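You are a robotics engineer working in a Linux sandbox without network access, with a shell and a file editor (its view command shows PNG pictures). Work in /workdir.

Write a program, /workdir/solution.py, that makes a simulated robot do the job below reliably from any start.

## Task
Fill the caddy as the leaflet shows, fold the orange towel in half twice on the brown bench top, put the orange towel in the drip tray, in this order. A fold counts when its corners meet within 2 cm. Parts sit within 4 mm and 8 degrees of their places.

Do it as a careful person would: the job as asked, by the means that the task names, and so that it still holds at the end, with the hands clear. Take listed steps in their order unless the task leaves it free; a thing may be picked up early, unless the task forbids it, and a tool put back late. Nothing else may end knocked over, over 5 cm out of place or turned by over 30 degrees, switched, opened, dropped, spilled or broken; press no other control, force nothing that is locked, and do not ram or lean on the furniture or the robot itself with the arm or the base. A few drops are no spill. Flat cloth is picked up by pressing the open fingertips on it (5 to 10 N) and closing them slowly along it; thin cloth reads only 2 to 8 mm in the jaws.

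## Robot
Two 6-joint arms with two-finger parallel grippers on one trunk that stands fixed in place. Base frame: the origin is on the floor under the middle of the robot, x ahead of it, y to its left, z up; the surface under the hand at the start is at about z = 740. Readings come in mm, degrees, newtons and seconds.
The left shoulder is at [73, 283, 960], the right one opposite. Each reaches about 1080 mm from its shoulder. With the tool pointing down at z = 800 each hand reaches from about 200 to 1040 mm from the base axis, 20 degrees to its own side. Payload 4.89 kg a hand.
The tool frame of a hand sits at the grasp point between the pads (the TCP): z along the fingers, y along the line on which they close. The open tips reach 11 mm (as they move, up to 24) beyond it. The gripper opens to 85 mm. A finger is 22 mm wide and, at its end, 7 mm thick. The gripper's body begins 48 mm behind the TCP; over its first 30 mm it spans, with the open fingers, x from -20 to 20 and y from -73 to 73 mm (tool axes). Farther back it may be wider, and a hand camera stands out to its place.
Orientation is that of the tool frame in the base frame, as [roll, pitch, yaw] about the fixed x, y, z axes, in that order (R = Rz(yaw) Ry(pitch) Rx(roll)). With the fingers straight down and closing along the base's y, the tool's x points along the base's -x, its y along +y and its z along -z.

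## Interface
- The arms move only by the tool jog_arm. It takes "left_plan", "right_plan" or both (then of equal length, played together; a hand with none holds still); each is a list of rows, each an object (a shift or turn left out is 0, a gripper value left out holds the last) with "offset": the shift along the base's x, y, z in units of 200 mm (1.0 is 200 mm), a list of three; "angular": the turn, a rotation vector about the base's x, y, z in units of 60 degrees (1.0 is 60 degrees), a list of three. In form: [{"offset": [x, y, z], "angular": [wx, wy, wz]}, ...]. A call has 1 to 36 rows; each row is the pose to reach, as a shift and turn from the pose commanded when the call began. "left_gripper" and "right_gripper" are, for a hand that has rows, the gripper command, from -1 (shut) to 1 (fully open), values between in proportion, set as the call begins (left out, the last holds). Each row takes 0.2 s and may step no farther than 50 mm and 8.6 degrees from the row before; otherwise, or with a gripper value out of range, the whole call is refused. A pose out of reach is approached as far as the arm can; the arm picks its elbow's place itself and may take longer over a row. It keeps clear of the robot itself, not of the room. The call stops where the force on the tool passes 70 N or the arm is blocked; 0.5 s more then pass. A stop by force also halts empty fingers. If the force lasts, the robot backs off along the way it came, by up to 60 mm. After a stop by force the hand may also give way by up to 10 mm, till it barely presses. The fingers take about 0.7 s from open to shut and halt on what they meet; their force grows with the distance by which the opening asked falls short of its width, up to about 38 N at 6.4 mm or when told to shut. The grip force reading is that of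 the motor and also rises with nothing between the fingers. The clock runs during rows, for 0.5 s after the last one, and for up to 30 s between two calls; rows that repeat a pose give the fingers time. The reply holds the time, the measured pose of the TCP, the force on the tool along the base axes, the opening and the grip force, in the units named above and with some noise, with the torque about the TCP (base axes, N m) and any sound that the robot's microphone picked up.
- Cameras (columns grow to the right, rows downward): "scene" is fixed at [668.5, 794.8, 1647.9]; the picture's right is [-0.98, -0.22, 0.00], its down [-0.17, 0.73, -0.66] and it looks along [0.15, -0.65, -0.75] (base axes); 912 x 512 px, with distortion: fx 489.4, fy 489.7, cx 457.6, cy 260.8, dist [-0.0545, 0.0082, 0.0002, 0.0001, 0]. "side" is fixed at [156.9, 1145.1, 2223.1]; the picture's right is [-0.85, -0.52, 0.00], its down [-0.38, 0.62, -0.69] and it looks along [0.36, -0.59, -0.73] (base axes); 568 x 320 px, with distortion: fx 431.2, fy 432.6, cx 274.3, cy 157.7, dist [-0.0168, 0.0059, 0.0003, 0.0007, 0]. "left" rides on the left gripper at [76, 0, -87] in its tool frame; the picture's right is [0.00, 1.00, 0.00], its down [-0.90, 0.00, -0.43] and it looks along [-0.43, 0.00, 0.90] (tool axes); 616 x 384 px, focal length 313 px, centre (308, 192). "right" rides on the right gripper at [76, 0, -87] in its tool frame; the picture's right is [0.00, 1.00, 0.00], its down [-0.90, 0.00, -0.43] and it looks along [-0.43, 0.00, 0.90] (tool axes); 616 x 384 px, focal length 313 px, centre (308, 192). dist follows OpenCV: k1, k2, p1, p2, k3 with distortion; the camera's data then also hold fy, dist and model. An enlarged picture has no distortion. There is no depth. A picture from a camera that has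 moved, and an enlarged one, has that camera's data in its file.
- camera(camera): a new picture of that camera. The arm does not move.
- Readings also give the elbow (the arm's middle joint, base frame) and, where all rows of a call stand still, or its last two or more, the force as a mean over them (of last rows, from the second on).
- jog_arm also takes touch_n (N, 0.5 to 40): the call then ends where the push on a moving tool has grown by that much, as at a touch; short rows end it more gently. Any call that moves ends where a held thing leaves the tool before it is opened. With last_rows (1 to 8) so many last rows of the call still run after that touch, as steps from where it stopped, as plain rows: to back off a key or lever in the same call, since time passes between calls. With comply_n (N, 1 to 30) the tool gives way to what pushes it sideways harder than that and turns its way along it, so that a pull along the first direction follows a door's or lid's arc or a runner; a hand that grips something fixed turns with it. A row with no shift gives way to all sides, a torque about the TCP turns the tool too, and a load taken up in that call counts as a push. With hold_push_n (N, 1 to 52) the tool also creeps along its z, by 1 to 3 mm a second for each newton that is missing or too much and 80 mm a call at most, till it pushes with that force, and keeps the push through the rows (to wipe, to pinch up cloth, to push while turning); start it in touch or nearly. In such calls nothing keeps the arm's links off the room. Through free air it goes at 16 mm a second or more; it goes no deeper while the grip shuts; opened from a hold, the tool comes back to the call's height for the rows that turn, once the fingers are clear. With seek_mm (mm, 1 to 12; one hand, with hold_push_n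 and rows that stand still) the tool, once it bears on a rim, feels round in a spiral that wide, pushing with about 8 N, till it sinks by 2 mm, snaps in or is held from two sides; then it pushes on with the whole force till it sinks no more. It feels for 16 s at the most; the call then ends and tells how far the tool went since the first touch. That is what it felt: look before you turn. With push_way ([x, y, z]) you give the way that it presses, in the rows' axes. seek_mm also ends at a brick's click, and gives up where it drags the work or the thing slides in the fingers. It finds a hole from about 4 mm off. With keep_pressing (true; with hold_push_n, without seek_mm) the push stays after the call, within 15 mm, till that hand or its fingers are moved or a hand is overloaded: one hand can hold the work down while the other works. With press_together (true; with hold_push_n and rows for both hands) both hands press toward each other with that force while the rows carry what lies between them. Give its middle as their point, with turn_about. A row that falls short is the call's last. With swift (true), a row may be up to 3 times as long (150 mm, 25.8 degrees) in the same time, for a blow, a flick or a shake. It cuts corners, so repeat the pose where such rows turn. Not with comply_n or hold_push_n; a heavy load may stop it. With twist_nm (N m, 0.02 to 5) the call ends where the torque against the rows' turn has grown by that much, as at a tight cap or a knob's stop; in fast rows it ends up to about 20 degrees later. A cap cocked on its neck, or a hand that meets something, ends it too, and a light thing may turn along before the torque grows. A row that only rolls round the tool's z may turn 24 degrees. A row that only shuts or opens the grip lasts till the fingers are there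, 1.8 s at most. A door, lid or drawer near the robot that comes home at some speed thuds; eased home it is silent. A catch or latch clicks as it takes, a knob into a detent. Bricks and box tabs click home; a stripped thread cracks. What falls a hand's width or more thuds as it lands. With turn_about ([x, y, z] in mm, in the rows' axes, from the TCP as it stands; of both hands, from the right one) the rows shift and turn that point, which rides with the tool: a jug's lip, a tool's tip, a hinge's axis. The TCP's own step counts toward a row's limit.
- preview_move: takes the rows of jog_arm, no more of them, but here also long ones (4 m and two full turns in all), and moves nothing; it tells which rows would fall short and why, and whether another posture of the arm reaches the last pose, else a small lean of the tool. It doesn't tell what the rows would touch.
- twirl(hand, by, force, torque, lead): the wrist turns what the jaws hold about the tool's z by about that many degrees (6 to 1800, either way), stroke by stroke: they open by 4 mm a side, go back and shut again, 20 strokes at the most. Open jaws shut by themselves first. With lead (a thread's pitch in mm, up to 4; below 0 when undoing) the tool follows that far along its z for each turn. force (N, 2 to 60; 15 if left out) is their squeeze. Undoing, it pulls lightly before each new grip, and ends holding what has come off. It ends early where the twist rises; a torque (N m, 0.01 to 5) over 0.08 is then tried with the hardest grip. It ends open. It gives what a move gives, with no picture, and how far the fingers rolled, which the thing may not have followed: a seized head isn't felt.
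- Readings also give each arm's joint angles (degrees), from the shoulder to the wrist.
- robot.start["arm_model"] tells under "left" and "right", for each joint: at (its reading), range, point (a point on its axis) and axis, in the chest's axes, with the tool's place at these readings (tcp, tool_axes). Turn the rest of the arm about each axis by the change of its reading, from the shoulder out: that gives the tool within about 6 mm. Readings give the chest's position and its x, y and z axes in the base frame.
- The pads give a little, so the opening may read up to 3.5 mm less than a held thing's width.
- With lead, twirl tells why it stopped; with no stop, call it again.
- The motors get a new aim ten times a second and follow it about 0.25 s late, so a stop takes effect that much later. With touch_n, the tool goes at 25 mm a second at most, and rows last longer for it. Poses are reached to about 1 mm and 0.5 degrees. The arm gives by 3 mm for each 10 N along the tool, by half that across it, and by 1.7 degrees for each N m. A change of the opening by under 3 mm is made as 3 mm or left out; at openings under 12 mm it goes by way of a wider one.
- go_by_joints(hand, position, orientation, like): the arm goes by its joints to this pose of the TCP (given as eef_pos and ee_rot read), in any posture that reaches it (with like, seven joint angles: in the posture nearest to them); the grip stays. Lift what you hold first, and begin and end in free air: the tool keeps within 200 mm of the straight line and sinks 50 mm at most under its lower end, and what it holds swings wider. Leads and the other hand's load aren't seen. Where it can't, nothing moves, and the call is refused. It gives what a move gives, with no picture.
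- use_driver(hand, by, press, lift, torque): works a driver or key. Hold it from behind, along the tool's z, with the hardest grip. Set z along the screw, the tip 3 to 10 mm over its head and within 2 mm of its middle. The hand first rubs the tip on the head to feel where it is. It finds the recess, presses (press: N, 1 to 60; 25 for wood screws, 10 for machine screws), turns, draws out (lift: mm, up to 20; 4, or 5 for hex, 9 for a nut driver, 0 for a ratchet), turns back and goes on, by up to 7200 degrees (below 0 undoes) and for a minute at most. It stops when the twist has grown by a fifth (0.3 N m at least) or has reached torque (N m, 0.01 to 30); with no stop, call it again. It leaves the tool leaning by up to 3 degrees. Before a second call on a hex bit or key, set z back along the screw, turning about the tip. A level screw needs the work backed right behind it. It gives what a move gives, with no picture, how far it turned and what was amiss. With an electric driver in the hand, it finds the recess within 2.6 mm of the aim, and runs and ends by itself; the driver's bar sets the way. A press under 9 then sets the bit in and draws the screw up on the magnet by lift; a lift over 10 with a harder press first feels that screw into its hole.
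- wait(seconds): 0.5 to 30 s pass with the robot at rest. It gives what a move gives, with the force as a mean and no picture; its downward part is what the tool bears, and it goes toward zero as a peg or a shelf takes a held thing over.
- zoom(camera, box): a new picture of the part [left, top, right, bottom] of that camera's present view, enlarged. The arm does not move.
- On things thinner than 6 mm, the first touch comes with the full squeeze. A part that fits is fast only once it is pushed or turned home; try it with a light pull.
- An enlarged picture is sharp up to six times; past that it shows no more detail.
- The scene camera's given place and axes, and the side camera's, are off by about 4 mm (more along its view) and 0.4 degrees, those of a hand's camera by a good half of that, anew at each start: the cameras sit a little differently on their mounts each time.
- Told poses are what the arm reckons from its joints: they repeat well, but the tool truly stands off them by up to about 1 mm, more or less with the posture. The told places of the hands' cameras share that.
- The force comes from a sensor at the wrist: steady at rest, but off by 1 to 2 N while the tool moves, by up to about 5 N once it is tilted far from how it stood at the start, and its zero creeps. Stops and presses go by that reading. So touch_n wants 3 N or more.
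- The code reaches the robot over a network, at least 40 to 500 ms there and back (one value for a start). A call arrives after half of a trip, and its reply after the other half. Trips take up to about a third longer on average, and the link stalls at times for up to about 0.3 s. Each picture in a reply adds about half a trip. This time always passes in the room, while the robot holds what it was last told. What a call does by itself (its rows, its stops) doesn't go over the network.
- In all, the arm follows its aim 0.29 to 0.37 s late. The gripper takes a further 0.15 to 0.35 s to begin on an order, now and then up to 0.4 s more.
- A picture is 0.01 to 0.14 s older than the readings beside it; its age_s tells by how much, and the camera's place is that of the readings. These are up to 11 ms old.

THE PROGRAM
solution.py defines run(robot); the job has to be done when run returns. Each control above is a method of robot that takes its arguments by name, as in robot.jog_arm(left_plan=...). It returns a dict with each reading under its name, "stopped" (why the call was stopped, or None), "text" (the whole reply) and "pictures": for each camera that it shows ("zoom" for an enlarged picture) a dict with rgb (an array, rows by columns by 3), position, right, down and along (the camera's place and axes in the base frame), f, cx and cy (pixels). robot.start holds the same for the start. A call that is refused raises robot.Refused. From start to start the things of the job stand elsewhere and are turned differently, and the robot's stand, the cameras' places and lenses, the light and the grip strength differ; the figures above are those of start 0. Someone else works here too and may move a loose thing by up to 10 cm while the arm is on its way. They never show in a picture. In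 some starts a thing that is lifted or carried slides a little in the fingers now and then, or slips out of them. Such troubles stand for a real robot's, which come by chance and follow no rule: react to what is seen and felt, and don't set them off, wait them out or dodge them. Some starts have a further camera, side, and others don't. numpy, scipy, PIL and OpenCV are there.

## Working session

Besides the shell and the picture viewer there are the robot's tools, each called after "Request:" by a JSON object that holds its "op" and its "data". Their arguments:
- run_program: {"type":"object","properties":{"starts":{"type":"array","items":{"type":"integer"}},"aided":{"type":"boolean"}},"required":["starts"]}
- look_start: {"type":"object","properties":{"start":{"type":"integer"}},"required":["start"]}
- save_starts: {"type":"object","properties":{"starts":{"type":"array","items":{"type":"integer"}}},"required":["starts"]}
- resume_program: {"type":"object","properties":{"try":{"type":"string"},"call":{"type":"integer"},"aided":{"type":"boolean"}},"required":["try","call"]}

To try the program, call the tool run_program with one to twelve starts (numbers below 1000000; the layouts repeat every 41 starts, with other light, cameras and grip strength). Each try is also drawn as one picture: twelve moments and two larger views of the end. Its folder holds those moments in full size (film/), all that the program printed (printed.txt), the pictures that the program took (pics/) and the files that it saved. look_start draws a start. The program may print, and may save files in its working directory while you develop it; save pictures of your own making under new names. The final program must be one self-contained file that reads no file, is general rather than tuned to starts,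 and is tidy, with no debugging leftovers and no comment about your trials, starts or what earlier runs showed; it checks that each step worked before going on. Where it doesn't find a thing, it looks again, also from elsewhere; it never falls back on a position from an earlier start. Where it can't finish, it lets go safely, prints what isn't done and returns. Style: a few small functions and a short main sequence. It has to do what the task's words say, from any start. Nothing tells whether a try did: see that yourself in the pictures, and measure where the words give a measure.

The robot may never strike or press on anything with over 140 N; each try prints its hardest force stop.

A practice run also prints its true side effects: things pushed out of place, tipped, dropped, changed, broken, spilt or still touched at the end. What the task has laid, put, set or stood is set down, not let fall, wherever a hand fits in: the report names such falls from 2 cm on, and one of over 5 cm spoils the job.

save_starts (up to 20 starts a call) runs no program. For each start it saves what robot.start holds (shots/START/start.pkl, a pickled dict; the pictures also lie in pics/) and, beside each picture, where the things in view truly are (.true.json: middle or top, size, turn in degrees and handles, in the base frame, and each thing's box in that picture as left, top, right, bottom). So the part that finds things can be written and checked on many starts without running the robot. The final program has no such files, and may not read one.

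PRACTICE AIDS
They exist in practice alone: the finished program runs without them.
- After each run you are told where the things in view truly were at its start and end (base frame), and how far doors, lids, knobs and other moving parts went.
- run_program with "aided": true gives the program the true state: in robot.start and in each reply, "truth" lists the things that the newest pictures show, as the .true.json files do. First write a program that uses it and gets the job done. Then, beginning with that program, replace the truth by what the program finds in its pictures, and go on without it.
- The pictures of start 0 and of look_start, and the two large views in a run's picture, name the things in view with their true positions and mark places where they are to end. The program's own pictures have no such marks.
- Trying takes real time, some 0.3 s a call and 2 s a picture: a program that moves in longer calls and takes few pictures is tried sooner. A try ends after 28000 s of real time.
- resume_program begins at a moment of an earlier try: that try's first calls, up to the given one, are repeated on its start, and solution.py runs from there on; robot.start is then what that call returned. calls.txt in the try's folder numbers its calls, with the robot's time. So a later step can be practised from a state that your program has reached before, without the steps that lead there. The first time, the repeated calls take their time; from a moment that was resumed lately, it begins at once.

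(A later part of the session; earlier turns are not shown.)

```bash
cd /workdir; ls; ls src dev; wc -l src/*; cat dev/b.sh dev/q.sh dev/par.py; cat src/a_core.py
```

```text
dev
jobs
pics
runs
shots
solution.py
src
start0
v
dev:
b.sh
base.py
calib0.py
clog.py
cloth0.py
col.py
collect.py
e2.py
e3.py
e4.py
fit0.py
grip0.py
hook.py
kin.py
l.sh
m.py
mont.py
pair.py
par.py
pics.py
q.sh
show.sh
solution_caddy_only.py
summ.py
sz.py
t2.py
t_search.py
t_survey.py
truthcut.txt
ts.py
x1.py
x2.py
x3.py
x4.py
x5.py
x6.py
x7.py

src:
a_core.py
b_things.py
c_caddy.py
d_towel.py
m_caddy.py
z_debug.py
  183 src/a_core.py
  159 src/b_things.py
  280 src/c_caddy.py
  232 src/d_towel.py
    3 src/m_caddy.py
   11 src/z_debug.py
  868 total
#!/bin/bash
cd /workdir; cat src/a_core.py src/b_things.py src/c_caddy.py src/d_towel.py dev/hook.py dev/par.py ${1:-dev/x1.py} > solution.py; python3 -c "import ast;ast.parse(open('solution.py').read())"
#!/bin/bash
rm -f /workdir/jobs/*; i=10; for j in "$@"; do echo "$j" > /workdir/jobs/$i; i=$((i+1)); done
class P:
    pics=0; cstep=25; lift=((10,60,52),(95,160,35),(155,235,25)); flip=0; skew=0.7; popen=38; inset=16; dl=0; dr=0; pforce=7
    over=24; x1=-2; z1=7; open1=58; lean1=72; aside=-5; short=2; dy=-4
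    back=((160,0,175,15),(68,0,115,40),(12,0,55,58),(0,0,27,72))
    over2=22; x2=-1; z2=13; open2=70; lean2=72; aside2=-15; release2=28
    lay=((125,235,30),(125,185,30),(65,160,32),(5,110,42),(-30,65,55),(-45,34,60))
def claim():
    import os
    for f in sorted(os.listdir('/workdir/jobs')):
        try:
            t=open('/workdir/jobs/'+f).read(); os.remove('/workdir/jobs/'+f)
        except OSError: continue
        d={}; exec(t,{},d)
        for k,v in d.items(): setattr(P,k,v)
        LOG('JOB',t.strip()); return
"""Fill the spares caddy, fold the orange towel twice and lay it in the drip tray.

Lengths are in mm and angles in degrees, in the base frame. A pose is (TCP position, rotation);
the place of a thing is (x, y, yaw).
"""
from collections import namedtuple
from itertools import product

import cv2
import numpy as np
from scipy.ndimage import maximum_filter1d
from scipy.optimize import least_squares
from scipy.spatial.transform import Rotation

BENCH = 740.0
LEFT, RIGHT = "left", "right"
UP = np.array([0.0, 0.0, 1.0])
WOOD = (140, 110, 75)


class Trouble(Exception):
    """A step did not work."""


# ---------------------------------------------------------------- geometry

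def about(axis, angle):
    return Rotation.from_euler(axis, angle, degrees=True)


def wrap(angle, period=360):
    return (angle + period / 2) % period - period / 2


def placed(place, points):
    """Points given in a thing's own axes, in the base frame."""
    cos, sin = np.cos(np.radians(place[2])), np.sin(np.radians(place[2]))
    return np.asarray(points, float) @ [[cos, sin], [-sin, cos]] + place[:2]


def local(place, points):
    """Points given in the base frame, in a thing's own axes."""
    return placed((0, 0, -place[2]), np.asarray(points, float) - place[:2])


def tip_reach(opening):
    """How far the fingertips stand beyond the TCP."""
    return np.interp(opening, [0, 12, 25, 40, 55, 70, 85], [23.9, 24.6, 24.2, 22.5, 20, 16.2, 11.1])


def tips_at(point, heading=0, lean=0, roll=0, opening=0):
    """The pose with the fingertips at a point, leaning from straight down toward a heading.

    With roll 0 the fingers close across the heading and the camera is behind them."""
    rotation = about("z", heading) * about("y", -lean) * about("z", roll) * about("y", 180)
    return np.asarray(point, float) - rotation.apply(UP) * tip_reach(opening), rotation


def shifted(pose, shift):
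    return pose[0] + shift, pose[1]


def between(start, end, share):
    """A pose part of the way along, with the fingertips on a straight line."""
    tips = [position + rotation.apply(UP) * tip_reach(0) for position, rotation in (start, end)]
    rotation = Rotation.from_rotvec((end[1] * start[1].inv()).as_rotvec() * share) * start[1]
    return tips[0] + (tips[1] - tips[0]) * share - rotation.apply(UP) * tip_reach(0), rotation


def in_reach(hand, pose):
    """Whether the arm gets to a pose with its elbow still a little bent."""
    fingers = pose[1].apply(UP)
    wrist = pose[0] - 242 * fingers - [60, 420 if hand == LEFT else -420, 960]
    out = wrist * [1, 1, 0] / np.hypot(*wrist[:2])
    link = np.cross(fingers, np.cross(UP, out))
    in_plane = out * np.sqrt(max(wrist[:2] @ wrist[:2] - 134 ** 2, 0)) + UP * wrist[2]
    return np.linalg.norm(in_plane - 100 * link / np.linalg.norm(link)) < 808


# ---------------------------------------------------------------- robot

def tones(rgb):
    """Two hues and a brightness; shade changes only the last."""
    log = np.log(np.asarray(rgb, "f4") + 24)
    return np.stack([log[..., 0] - log[..., 1], log[..., 2] - log[..., 1], log.mean(-1) / 2], -1)


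def white_balance(rgb):
    """The gains that give the bench its known colour, or None if little of it shows."""
    pixels = cv2.blur(rgb, (5, 5))[::4, ::4].reshape(-1, 3)
    hues, usual = tones(pixels)[:, :2], tones(WOOD)[:2]
    for tolerance in 0.19, 0.1, 0.07:
        wood = np.linalg.norm(hues - usual, axis=1) < tolerance
        if wood.mean() < 0.2:
            return None
        usual = np.median(hues[wood], axis=0)
    return WOOD / np.median(pixels[wood], axis=0)


class Eye:
    """A picture and its camera; the correction shifts and turns the camera in its own axes."""

    def __init__(self, picture, correction=np.zeros(6)):
        axes = np.array([picture["right"], picture["down"], picture["along"]])
        self.rgb = picture["rgb"]
        self.origin = picture["position"] + correction[:3] @ axes
        self.axes = Rotation.from_rotvec(correction[3:], degrees=True).as_matrix() @ axes
        self.focal, self.centre = picture["f"], np.array([picture["cx"], picture["cy"]])

    def pixel(self, xy, z):
        xy = np.asarray(xy, float)
        ray = (xy - self.origin[:2]) @ self.axes[:, :2].T + (z - self.origin[2]) * self.axes[:, 2]
        return self.centre + self.focal * ray[..., :2] / np.maximum(ray[..., 2:], 1)

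    def point(self, pixel, z):
        ray = (np.asarray(pixel) - self.centre) / self.focal @ self.axes[:2] + self.axes[2]
        return self.origin[:2] + ray[..., :2] * (z - self.origin[2]) / ray[..., 2:]

    def plan(self, place, half, z, cell=1.0):
        """The level z around a place as seen from straight above, and the xy of each cell."""
        steps = [np.arange(-h, h + cell / 2, cell) for h in half]
        grid = placed(place, np.stack(np.meshgrid(*steps, indexing="ij"), -1))
        return cv2.remap(self.rgb, self.pixel(grid, z).astype("f4"), None, cv2.INTER_LINEAR), grid


class Arms:
    """Moves both hands through poses and takes their pictures."""

    def __init__(self, robot):
        self.robot, self.reading = robot, robot.start
        self.correction = {LEFT: np.zeros(6), RIGHT: np.zeros(6)}
        self.gains = {LEFT: np.ones(3), RIGHT: np.ones(3)}

    def pose(self, hand):
        return np.array(self.reading[hand + "_eef_pos"]), about("xyz", self.reading[hand + "_ee_rot"])

    def opening(self, hand):
        return self.reading[hand + "_gripper_width"]

    def play(self, rows, grip=None, **options):
        """Run rows of {hand: pose} in one call; True if it ran to its end."""
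        for hand in rows[0]:
            position, rotation = self.pose(hand)
            options[hand + "_plan"] = [
                {"offset": list((row[hand][0] - position) / 200),
                 "angular": list((row[hand][1] * rotation.inv()).as_rotvec(degrees=True) / 60)} for row in rows]
            if grip is not None:
                options[hand + "_gripper"] = float(np.clip(grip / 42.5 - 1, -1, 1))
        self.reading = self.robot.jog_arm(**options)
        DEBUG(self)
        return not self.reading["stopped"] and "out of reach" not in self.reading["text"]

    def move(self, *stations, step=42, rest=0, **options):
        """Go through stations of {hand: pose}; True if nothing stopped the hands."""
        rows = [{hand: self.pose(hand) for hand in stations[0]}]
        for station in stations:
            start, count = rows[-1], 1
            for hand, (position, rotation) in station.items():
                angle = np.degrees((rotation * start[hand][1].inv()).magnitude())
                count = max(count, np.linalg.norm(position - start[hand][0]) / step, angle / 7.5)
            shares = np.linspace(0, 1, int(np.ceil(count)) + 1)[1:]
            rows += [{hand: between(start[hand], station[hand], share) for hand in station} for share in shares]
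        rows = rows[1:] + rows[-1:] * rest
        return all(self.play(rows[i:i + 36], **options) for i in range(0, len(rows), 36))

    def go(self, hand, *poses, **options):
        return self.move(*[{hand: pose} for pose in poses], **options)

    def stay(self, hands, rows=1, **options):
        return self.play([{hand: self.pose(hand) for hand in hands}] * rows, **options)

    def picture(self, hand, box=None):
        reply = self.robot.zoom(camera=hand, box=box) if box else self.robot.camera(camera=hand)
        picture = reply["pictures"]["zoom" if box else hand]
        gains = white_balance(np.ascontiguousarray(picture["rgb"]))
        if gains is not None:
            self.gains[hand] = gains
        return {**picture, "rgb": np.ascontiguousarray(picture["rgb"] * self.gains[hand], "f4")}

    def look(self, hand, pose, box=None, grip=None):
        self.go(hand, pose, rest=1, grip=grip)
        return Eye(self.picture(hand, box), self.correction[hand])
```

```bash
cd /workdir; cat src/d_towel.py; cat dev/x2.py dev/x6.py
```

```text
# ---------------------------------------------------------------- seeing the towel and the tray

FLAT, STRIP, STACK = BENCH + 5, BENCH + 11, BENCH + 23
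TRAY_RIM, TRAY_FLOOR = BENCH + 25, BENCH + 4
RIGHT_AT_REST = tips_at((560, -420, 980), -20, 10)

# corners: near right, far right, far left, near left. size: along and across the yaw. fill: share of its box.
Patch = namedtuple("Patch", "corners place size fill")


def orange(view):
    return tones(view)[..., 0] > 0.38


def green(view):
    return tones(view)[..., 0] < -0.15


def patch(eye, colour, middle, half, z):
    """The largest patch of a colour on the level z within an area, or None."""
    view, grid = eye.plan((*middle, 0), half, z)
    mask = cv2.morphologyEx(colour(cv2.GaussianBlur(view, (0, 0), 1)).astype("u1"), cv2.MORPH_CLOSE, np.ones((23, 23)))
    contours = cv2.findContours(mask, cv2.RETR_EXTERNAL, cv2.CHAIN_APPROX_NONE)[0]
    contour = max(contours, key=cv2.contourArea, default=None)
    if contour is None or cv2.contourArea(contour) < 6000:
        return None
    rim = grid[contour[:, 0, 1], contour[:, 0, 0]]
    centre, _, yaw = cv2.minAreaRect(rim.astype("f4"))
    place = np.array([*centre, wrap(yaw, 90)])
    own = local(place, rim)
    size = np.ptp(own, axis=0)
    corners = []
    for side in np.array([[-1, -1], [1, -1], [1, 1], [-1, 1]]):
        near = np.linalg.norm(own - own[(own @ side).argmax()], axis=1) < 30
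        corners.append(side * np.percentile(own[near] * side, 75, axis=0))
    return Patch(placed(place, corners), place, size, cv2.contourArea(contour) / size.prod())


def lookout(arms, middle=(780, 0)):
    """A picture of the towel's part of the bench, from the left hand standing beside it."""
    return arms.look(LEFT, tips_at([middle[0], middle[1] + 200, BENCH + 340], -90, 10), [68, 0, 548, 384], grip=85)


def front_edge(eye):
    """The x of the bench's front edge."""
    view, grid = eye.plan((600, 0, 0), (90, 150), BENCH)
    blueness = cv2.GaussianBlur(np.median(tones(view)[..., 1], axis=1), (1, 5), 0).ravel()
    return grid[np.gradient(blueness).argmin(), 0, 0]


def find_towel(arms, top, expected=(780, 0)):
    for middle in expected, (780, -130), (700, 100), (880, 0):
        towel = patch(lookout(arms, middle), orange, middle, (330, 380), top)
        if towel is not None:
            LOG("towel", towel.corners, towel.place, towel.size, towel.fill)
            return towel
    raise Trouble("the towel was not found")


def find_tray(arms):
    middles = [(810, -400), (810, -550), (700, -300), (950, -300)]
    for _ in range(6):
        middle = middles.pop(0)
        tray = patch(arms.look(RIGHT, overlook(middle, 380), grip=85), green, middle, (330, 330), TRAY_RIM)
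        if tray is not None:
            LOG("tray", tray.place, tray.size, tray.fill)
            if np.abs(np.sort(tray.size) - (230, 290)).max() < 8:
                return tray
            middles.insert(0, tray.place[:2] - (20, 0))
        if not middles:
            break
    raise Trouble("the drip tray was not found")


# ---------------------------------------------------------------- handling cloth

def press(arms, poses, opening, force):
    """Set open fingertips on the cloth at {hand: pose} and push down."""
    arms.move({hand: shifted(pose, UP * 50) for hand, pose in poses.items()}, grip=opening)
    arms.move({hand: shifted(pose, UP * 4) for hand, pose in poses.items()}, rest=1)
    arms.stay(poses, 8, hold_push_n=force)


def withdraw(arms, hands, shift):
    arms.move({hand: shifted(arms.pose(hand), shift) for hand in hands}, step=15)


def slide(arms, top, start, *stops):
    """Push the towel along under the right hand's fingertips, from one place through others."""
    press(arms, {RIGHT: tips_at([*start[:2], top], start[2], opening=85)}, 85, 5)
    level = arms.pose(RIGHT)[0][2] - tip_reach(85)
    arms.go(RIGHT, *[tips_at([*stop[:2], level], stop[2], opening=85) for stop in stops], step=8, hold_push_n=5)
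    withdraw(arms, [RIGHT], UP * 60)


def both_hands(place, z, span, lean=0, opening=0):
    """Poses of the hands a span apart across a place, closing along its yaw."""
    return {hand: tips_at([*placed(place, (0, side * span / 2)), z], place[2], lean, -90 * side, opening)
            for hand, side in ((LEFT, 1), (RIGHT, -1))}


def smooth(arms, towel):
    """Draw the near corners toward the robot, each by as much as its end of the towel is rucked up."""
    widths = np.linalg.norm(towel.corners[[1, 2]] - towel.corners[[0, 3]], axis=1)
    back, poses, pulls = about("z", towel.place[2]).apply([-1, 0, 0]), {}, {}
    for hand, corner, width, side in zip((RIGHT, LEFT), towel.corners[[0, 3]], widths, (-1, 1)):
        spot = placed((*corner, towel.place[2]), (25, -25 * side))
        poses[hand] = tips_at([*spot, FLAT], towel.place[2], 0, -90 * side, 10)
        pulls[hand] = back * (14 + widths.max() - width)
    arms.move({hand: shifted(pose, UP * 140) for hand, pose in poses.items()})
    press(arms, poses, 10, 4)
    arms.move({hand: shifted(arms.pose(hand), pull) for hand, pull in pulls.items()}, step=5, hold_push_n=4)
    withdraw(arms, poses, UP * 60)


def first_fold(arms, towel, edge):
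    """Lift the towel by the middles of its ends and lay it down doubled, drawing it over the bench's edge."""
    right, left = towel.corners[:2].mean(0), towel.corners[2:].mean(0)
    place = np.array([*(left + right) / 2, np.degrees(np.arctan2(right[0] - left[0], left[1] - right[1]))])
    place[2] -= P.skew
    span = np.linalg.norm(left - right) - 32
    arms.move(both_hands(place, BENCH + 140, span))
    press(arms, both_hands(place, FLAT, span, opening=P.popen), P.popen, P.pforce)
    arms.stay([LEFT, RIGHT], 4, grip=0, hold_push_n=P.pforce)
    LOG("pinch", arms.opening(LEFT), arms.opening(RIGHT))
    way = [both_hands((edge + x, -10, 0), BENCH + z, span, lean)
           for x, z, lean in ((-68, 150, -30), (-68, 105, -30), (35, 85, -30), (145, 12, -35))]
    arms.move(both_hands(place, BENCH + 150, span), *way[:2], step=22, rest=2)
    arms.move(*way[2:], step=22)
    arms.stay([LEFT, RIGHT], 3, grip=20)
    withdraw(arms, [LEFT, RIGHT], [25, 0, 60])


def turn_strip(arms, strip, edge):
    """Turn the doubled towel under both hands, till one end points at the robot and the open side lies to the right."""
    def hands(place, z):
        return {hand: tips_at([*placed(place, (along, 0)), z], place[2], opening=85)
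                for hand, along in ((LEFT, -115), (RIGHT, 105))}

    start, goal = strip.place - (0, 0, 90), np.array([edge - P.over - 4 + strip.size[1] / 2, -60, 0])
    arms.move(hands(start, BENCH + 130))
    press(arms, hands(start, STRIP), 85, 5)
    level = np.mean([arms.pose(hand)[0][2] for hand in (LEFT, RIGHT)]) - tip_reach(85)
    way = [start + (goal - start) * (min(1.5 * share, 1), share ** 3, share) for share in np.linspace(0, 1, 25)[1:]]
    arms.move(*[hands(place, level) for place in way], hold_push_n=5)
    withdraw(arms, [LEFT, RIGHT], UP * 80)


def near_end(towel):
    """The place of the middle of the end that points at the robot."""
    along = local(towel.place, towel.corners[[0, 3]])[:, 0].mean()
    return np.array([*placed(towel.place, (along, 0)), towel.place[2]])


def overhang(arms, top, goal):
    """Slide the towel till its near end lies squarely at a place; returns it as it then lies."""
    for _ in range(4):
        end = near_end(find_towel(arms, top, goal[:2]))
        LOG("end", end)
        if (np.abs(end - goal) < (4, 25, 4)).all():
            return end
        inset = (85, 0)
        slide(arms, top, (*placed(end, inset), end[2]), (*placed(goal, inset), goal[2]))
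        arms.go(RIGHT, RIGHT_AT_REST)
    raise Trouble("the towel could not be slid to the bench's edge")


def holding(x, y, z, lean, heading=0, roll=-90):
    """The right hand's pose with one finger under the cloth and the other on it."""
    return tips_at([x, y, z], heading, lean, roll)


def take_end(arms, x, y, z, opening, lean):
    """Grip the end that stands out over the bench's edge by its faces."""
    arms.go(RIGHT, holding(x - 60, y, z + 110, 35), holding(x - 55, y, z, lean), grip=opening)
    arms.go(RIGHT, holding(x, y, z, lean), step=10, rest=1)
    arms.stay([RIGHT], grip=0)
    LOG("take", arms.opening(RIGHT), arms.reading["right_contact_force"])


def second_fold(arms, edge):
    """Hang the doubled towel up by one end, trail it out on the bench and bring the end back over."""
    end = overhang(arms, STRIP, (edge - P.over, -60, 0))
    x, y = edge + P.x1, end[1] + P.aside
    take_end(arms, x, y, BENCH + P.z1, P.open1, P.lean1)
    depth = x - end[0]
    T(arms, "took", ([x, y, 750], 150) if P.pics else None)
    top = BENCH + 429 - depth
    arms.go(RIGHT, holding(x, y, BENCH + 60, 50), holding(x - 25, y, BENCH + 210, 20), holding(x - 45, y, top, 0), step=25, rest=4)
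    roll = 90 if P.flip else -90
    if P.flip:
        arms.go(RIGHT, *[holding(x - 45, y, top + 15, 0, 0, roll) for roll in (-90, 0, 90)], rest=8)

    def held(x, y, z, lean):
        return holding(x, y, z, lean, 0, roll)

    far = x + 345 - depth
    arms.go(RIGHT, held(x - 45, y, top - 70, 0), held(x + 15, y, top - 80, 0), held(x + 155, y, top - 130, 0),
            held(far, y, BENCH + 185, 8), step=25, rest=2)
    lower = near_end(patch(lookout(arms, end[:2]), orange, (edge + 60, y), (110, 200), STRIP))
    LOG("lower", lower)
    x, y = lower[:2] + (depth - P.short, (P.aside + P.dy) * -np.sign(roll))
    way = [held(x + dx, y + dy, BENCH + z, lean) for dx, dy, z, lean in P.back]
    if P.pics:
        arms.go(RIGHT, *way[:-1], step=25, rest=1); T(arms, "near", ([x, y, 760], 150))
    arms.go(RIGHT, *way[-1:] if P.pics else way, step=25, rest=1)
    LOG("tips", x, y, arms.reading["right_contact_force"]); T(arms, "down", ([x, y, 760], 150) if P.pics else None)
    arms.stay([RIGHT], 3, grip=18)
    withdraw(arms, [RIGHT], [-depth - 30, 0, 8])
    arms.go(RIGHT, held(x - 70, y, BENCH + 150, 35), RIGHT_AT_REST)


def into_tray(arms, edge):
    tray = find_tray(arms).place
    arms.go(RIGHT, RIGHT_AT_REST)
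    end = overhang(arms, STACK, (edge - P.over2, -60, 0))
    x, y = edge + P.x2, end[1] + P.aside2
    take_end(arms, x, y, BENCH + P.z2, P.open2, P.lean2)
    depth = x - end[0]
    T(arms, "took", ([x, y, 750], 150) if P.pics else None)
    arms.go(RIGHT, *[holding(x + dx, y, BENCH + z, lean) for dx, z, lean in P.lift], step=P.cstep, rest=2)
    way = [holding(*placed(tray, (along, P.aside2)), TRAY_FLOOR + z, lean, tray[2]) for along, z, lean in P.lay]
    arms.go(RIGHT, way[0], step=P.cstep, rest=3)
    arms.go(RIGHT, *way[1:], step=18, rest=1)
    LOG("laid", arms.reading["right_contact_force"]); T(arms, "down", ([*tray[:2], 770], 300) if P.pics else None)
    arms.stay([RIGHT], 3, grip=P.release2)
    LOG("open", arms.reading["right_contact_force"])
    withdraw(arms, [RIGHT], arms.pose(RIGHT)[1].apply(UP) * (-depth - 15))
    withdraw(arms, [RIGHT], UP * 100)
    T(arms, "tray", ([*tray[:2], 760], 300)); LOG("traymoved", SC.get("tray", tray) - tray)
def run(robot):
    claim(); arms=Arms(Spy(robot))
    calibrate(arms,find_caddy(arms,[])); find_caddy(arms,[]); SC['on']=1
    arms.go(RIGHT,RIGHT_AT_REST)
    edge=front_edge(lookout(arms)); LOG('edge',edge)
    smooth(arms,find_towel(arms,FLAT)); arms.go(RIGHT,RIGHT_AT_REST)
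    first_fold(arms,find_towel(arms,FLAT),edge); arms.go(RIGHT,RIGHT_AT_REST)
    LOG('@fold1'); turn_strip(arms,find_towel(arms,STRIP),edge); arms.go(RIGHT,RIGHT_AT_REST)
    LOG('@turned'); second_fold(arms,edge)
    LOG('@fold2'); into_tray(arms,edge)
def run(robot):
    claim(); arms=Arms(Spy(robot)); SC['on']=1
    L=open('/workdir/runs/'+P.src+'/log.txt').read().split('\n')
    arms.correction[LEFT]=np.array([l for l in L if l.startswith('calibrate')][0].split('[')[2].split()[:6],float)
    edge=float([l for l in L if l.startswith('edge')][0].split()[1])
    if P.stage<=2:
        LOG('@turned'); second_fold(arms,edge)
    LOG('@fold2'); into_tray(arms,edge)
```

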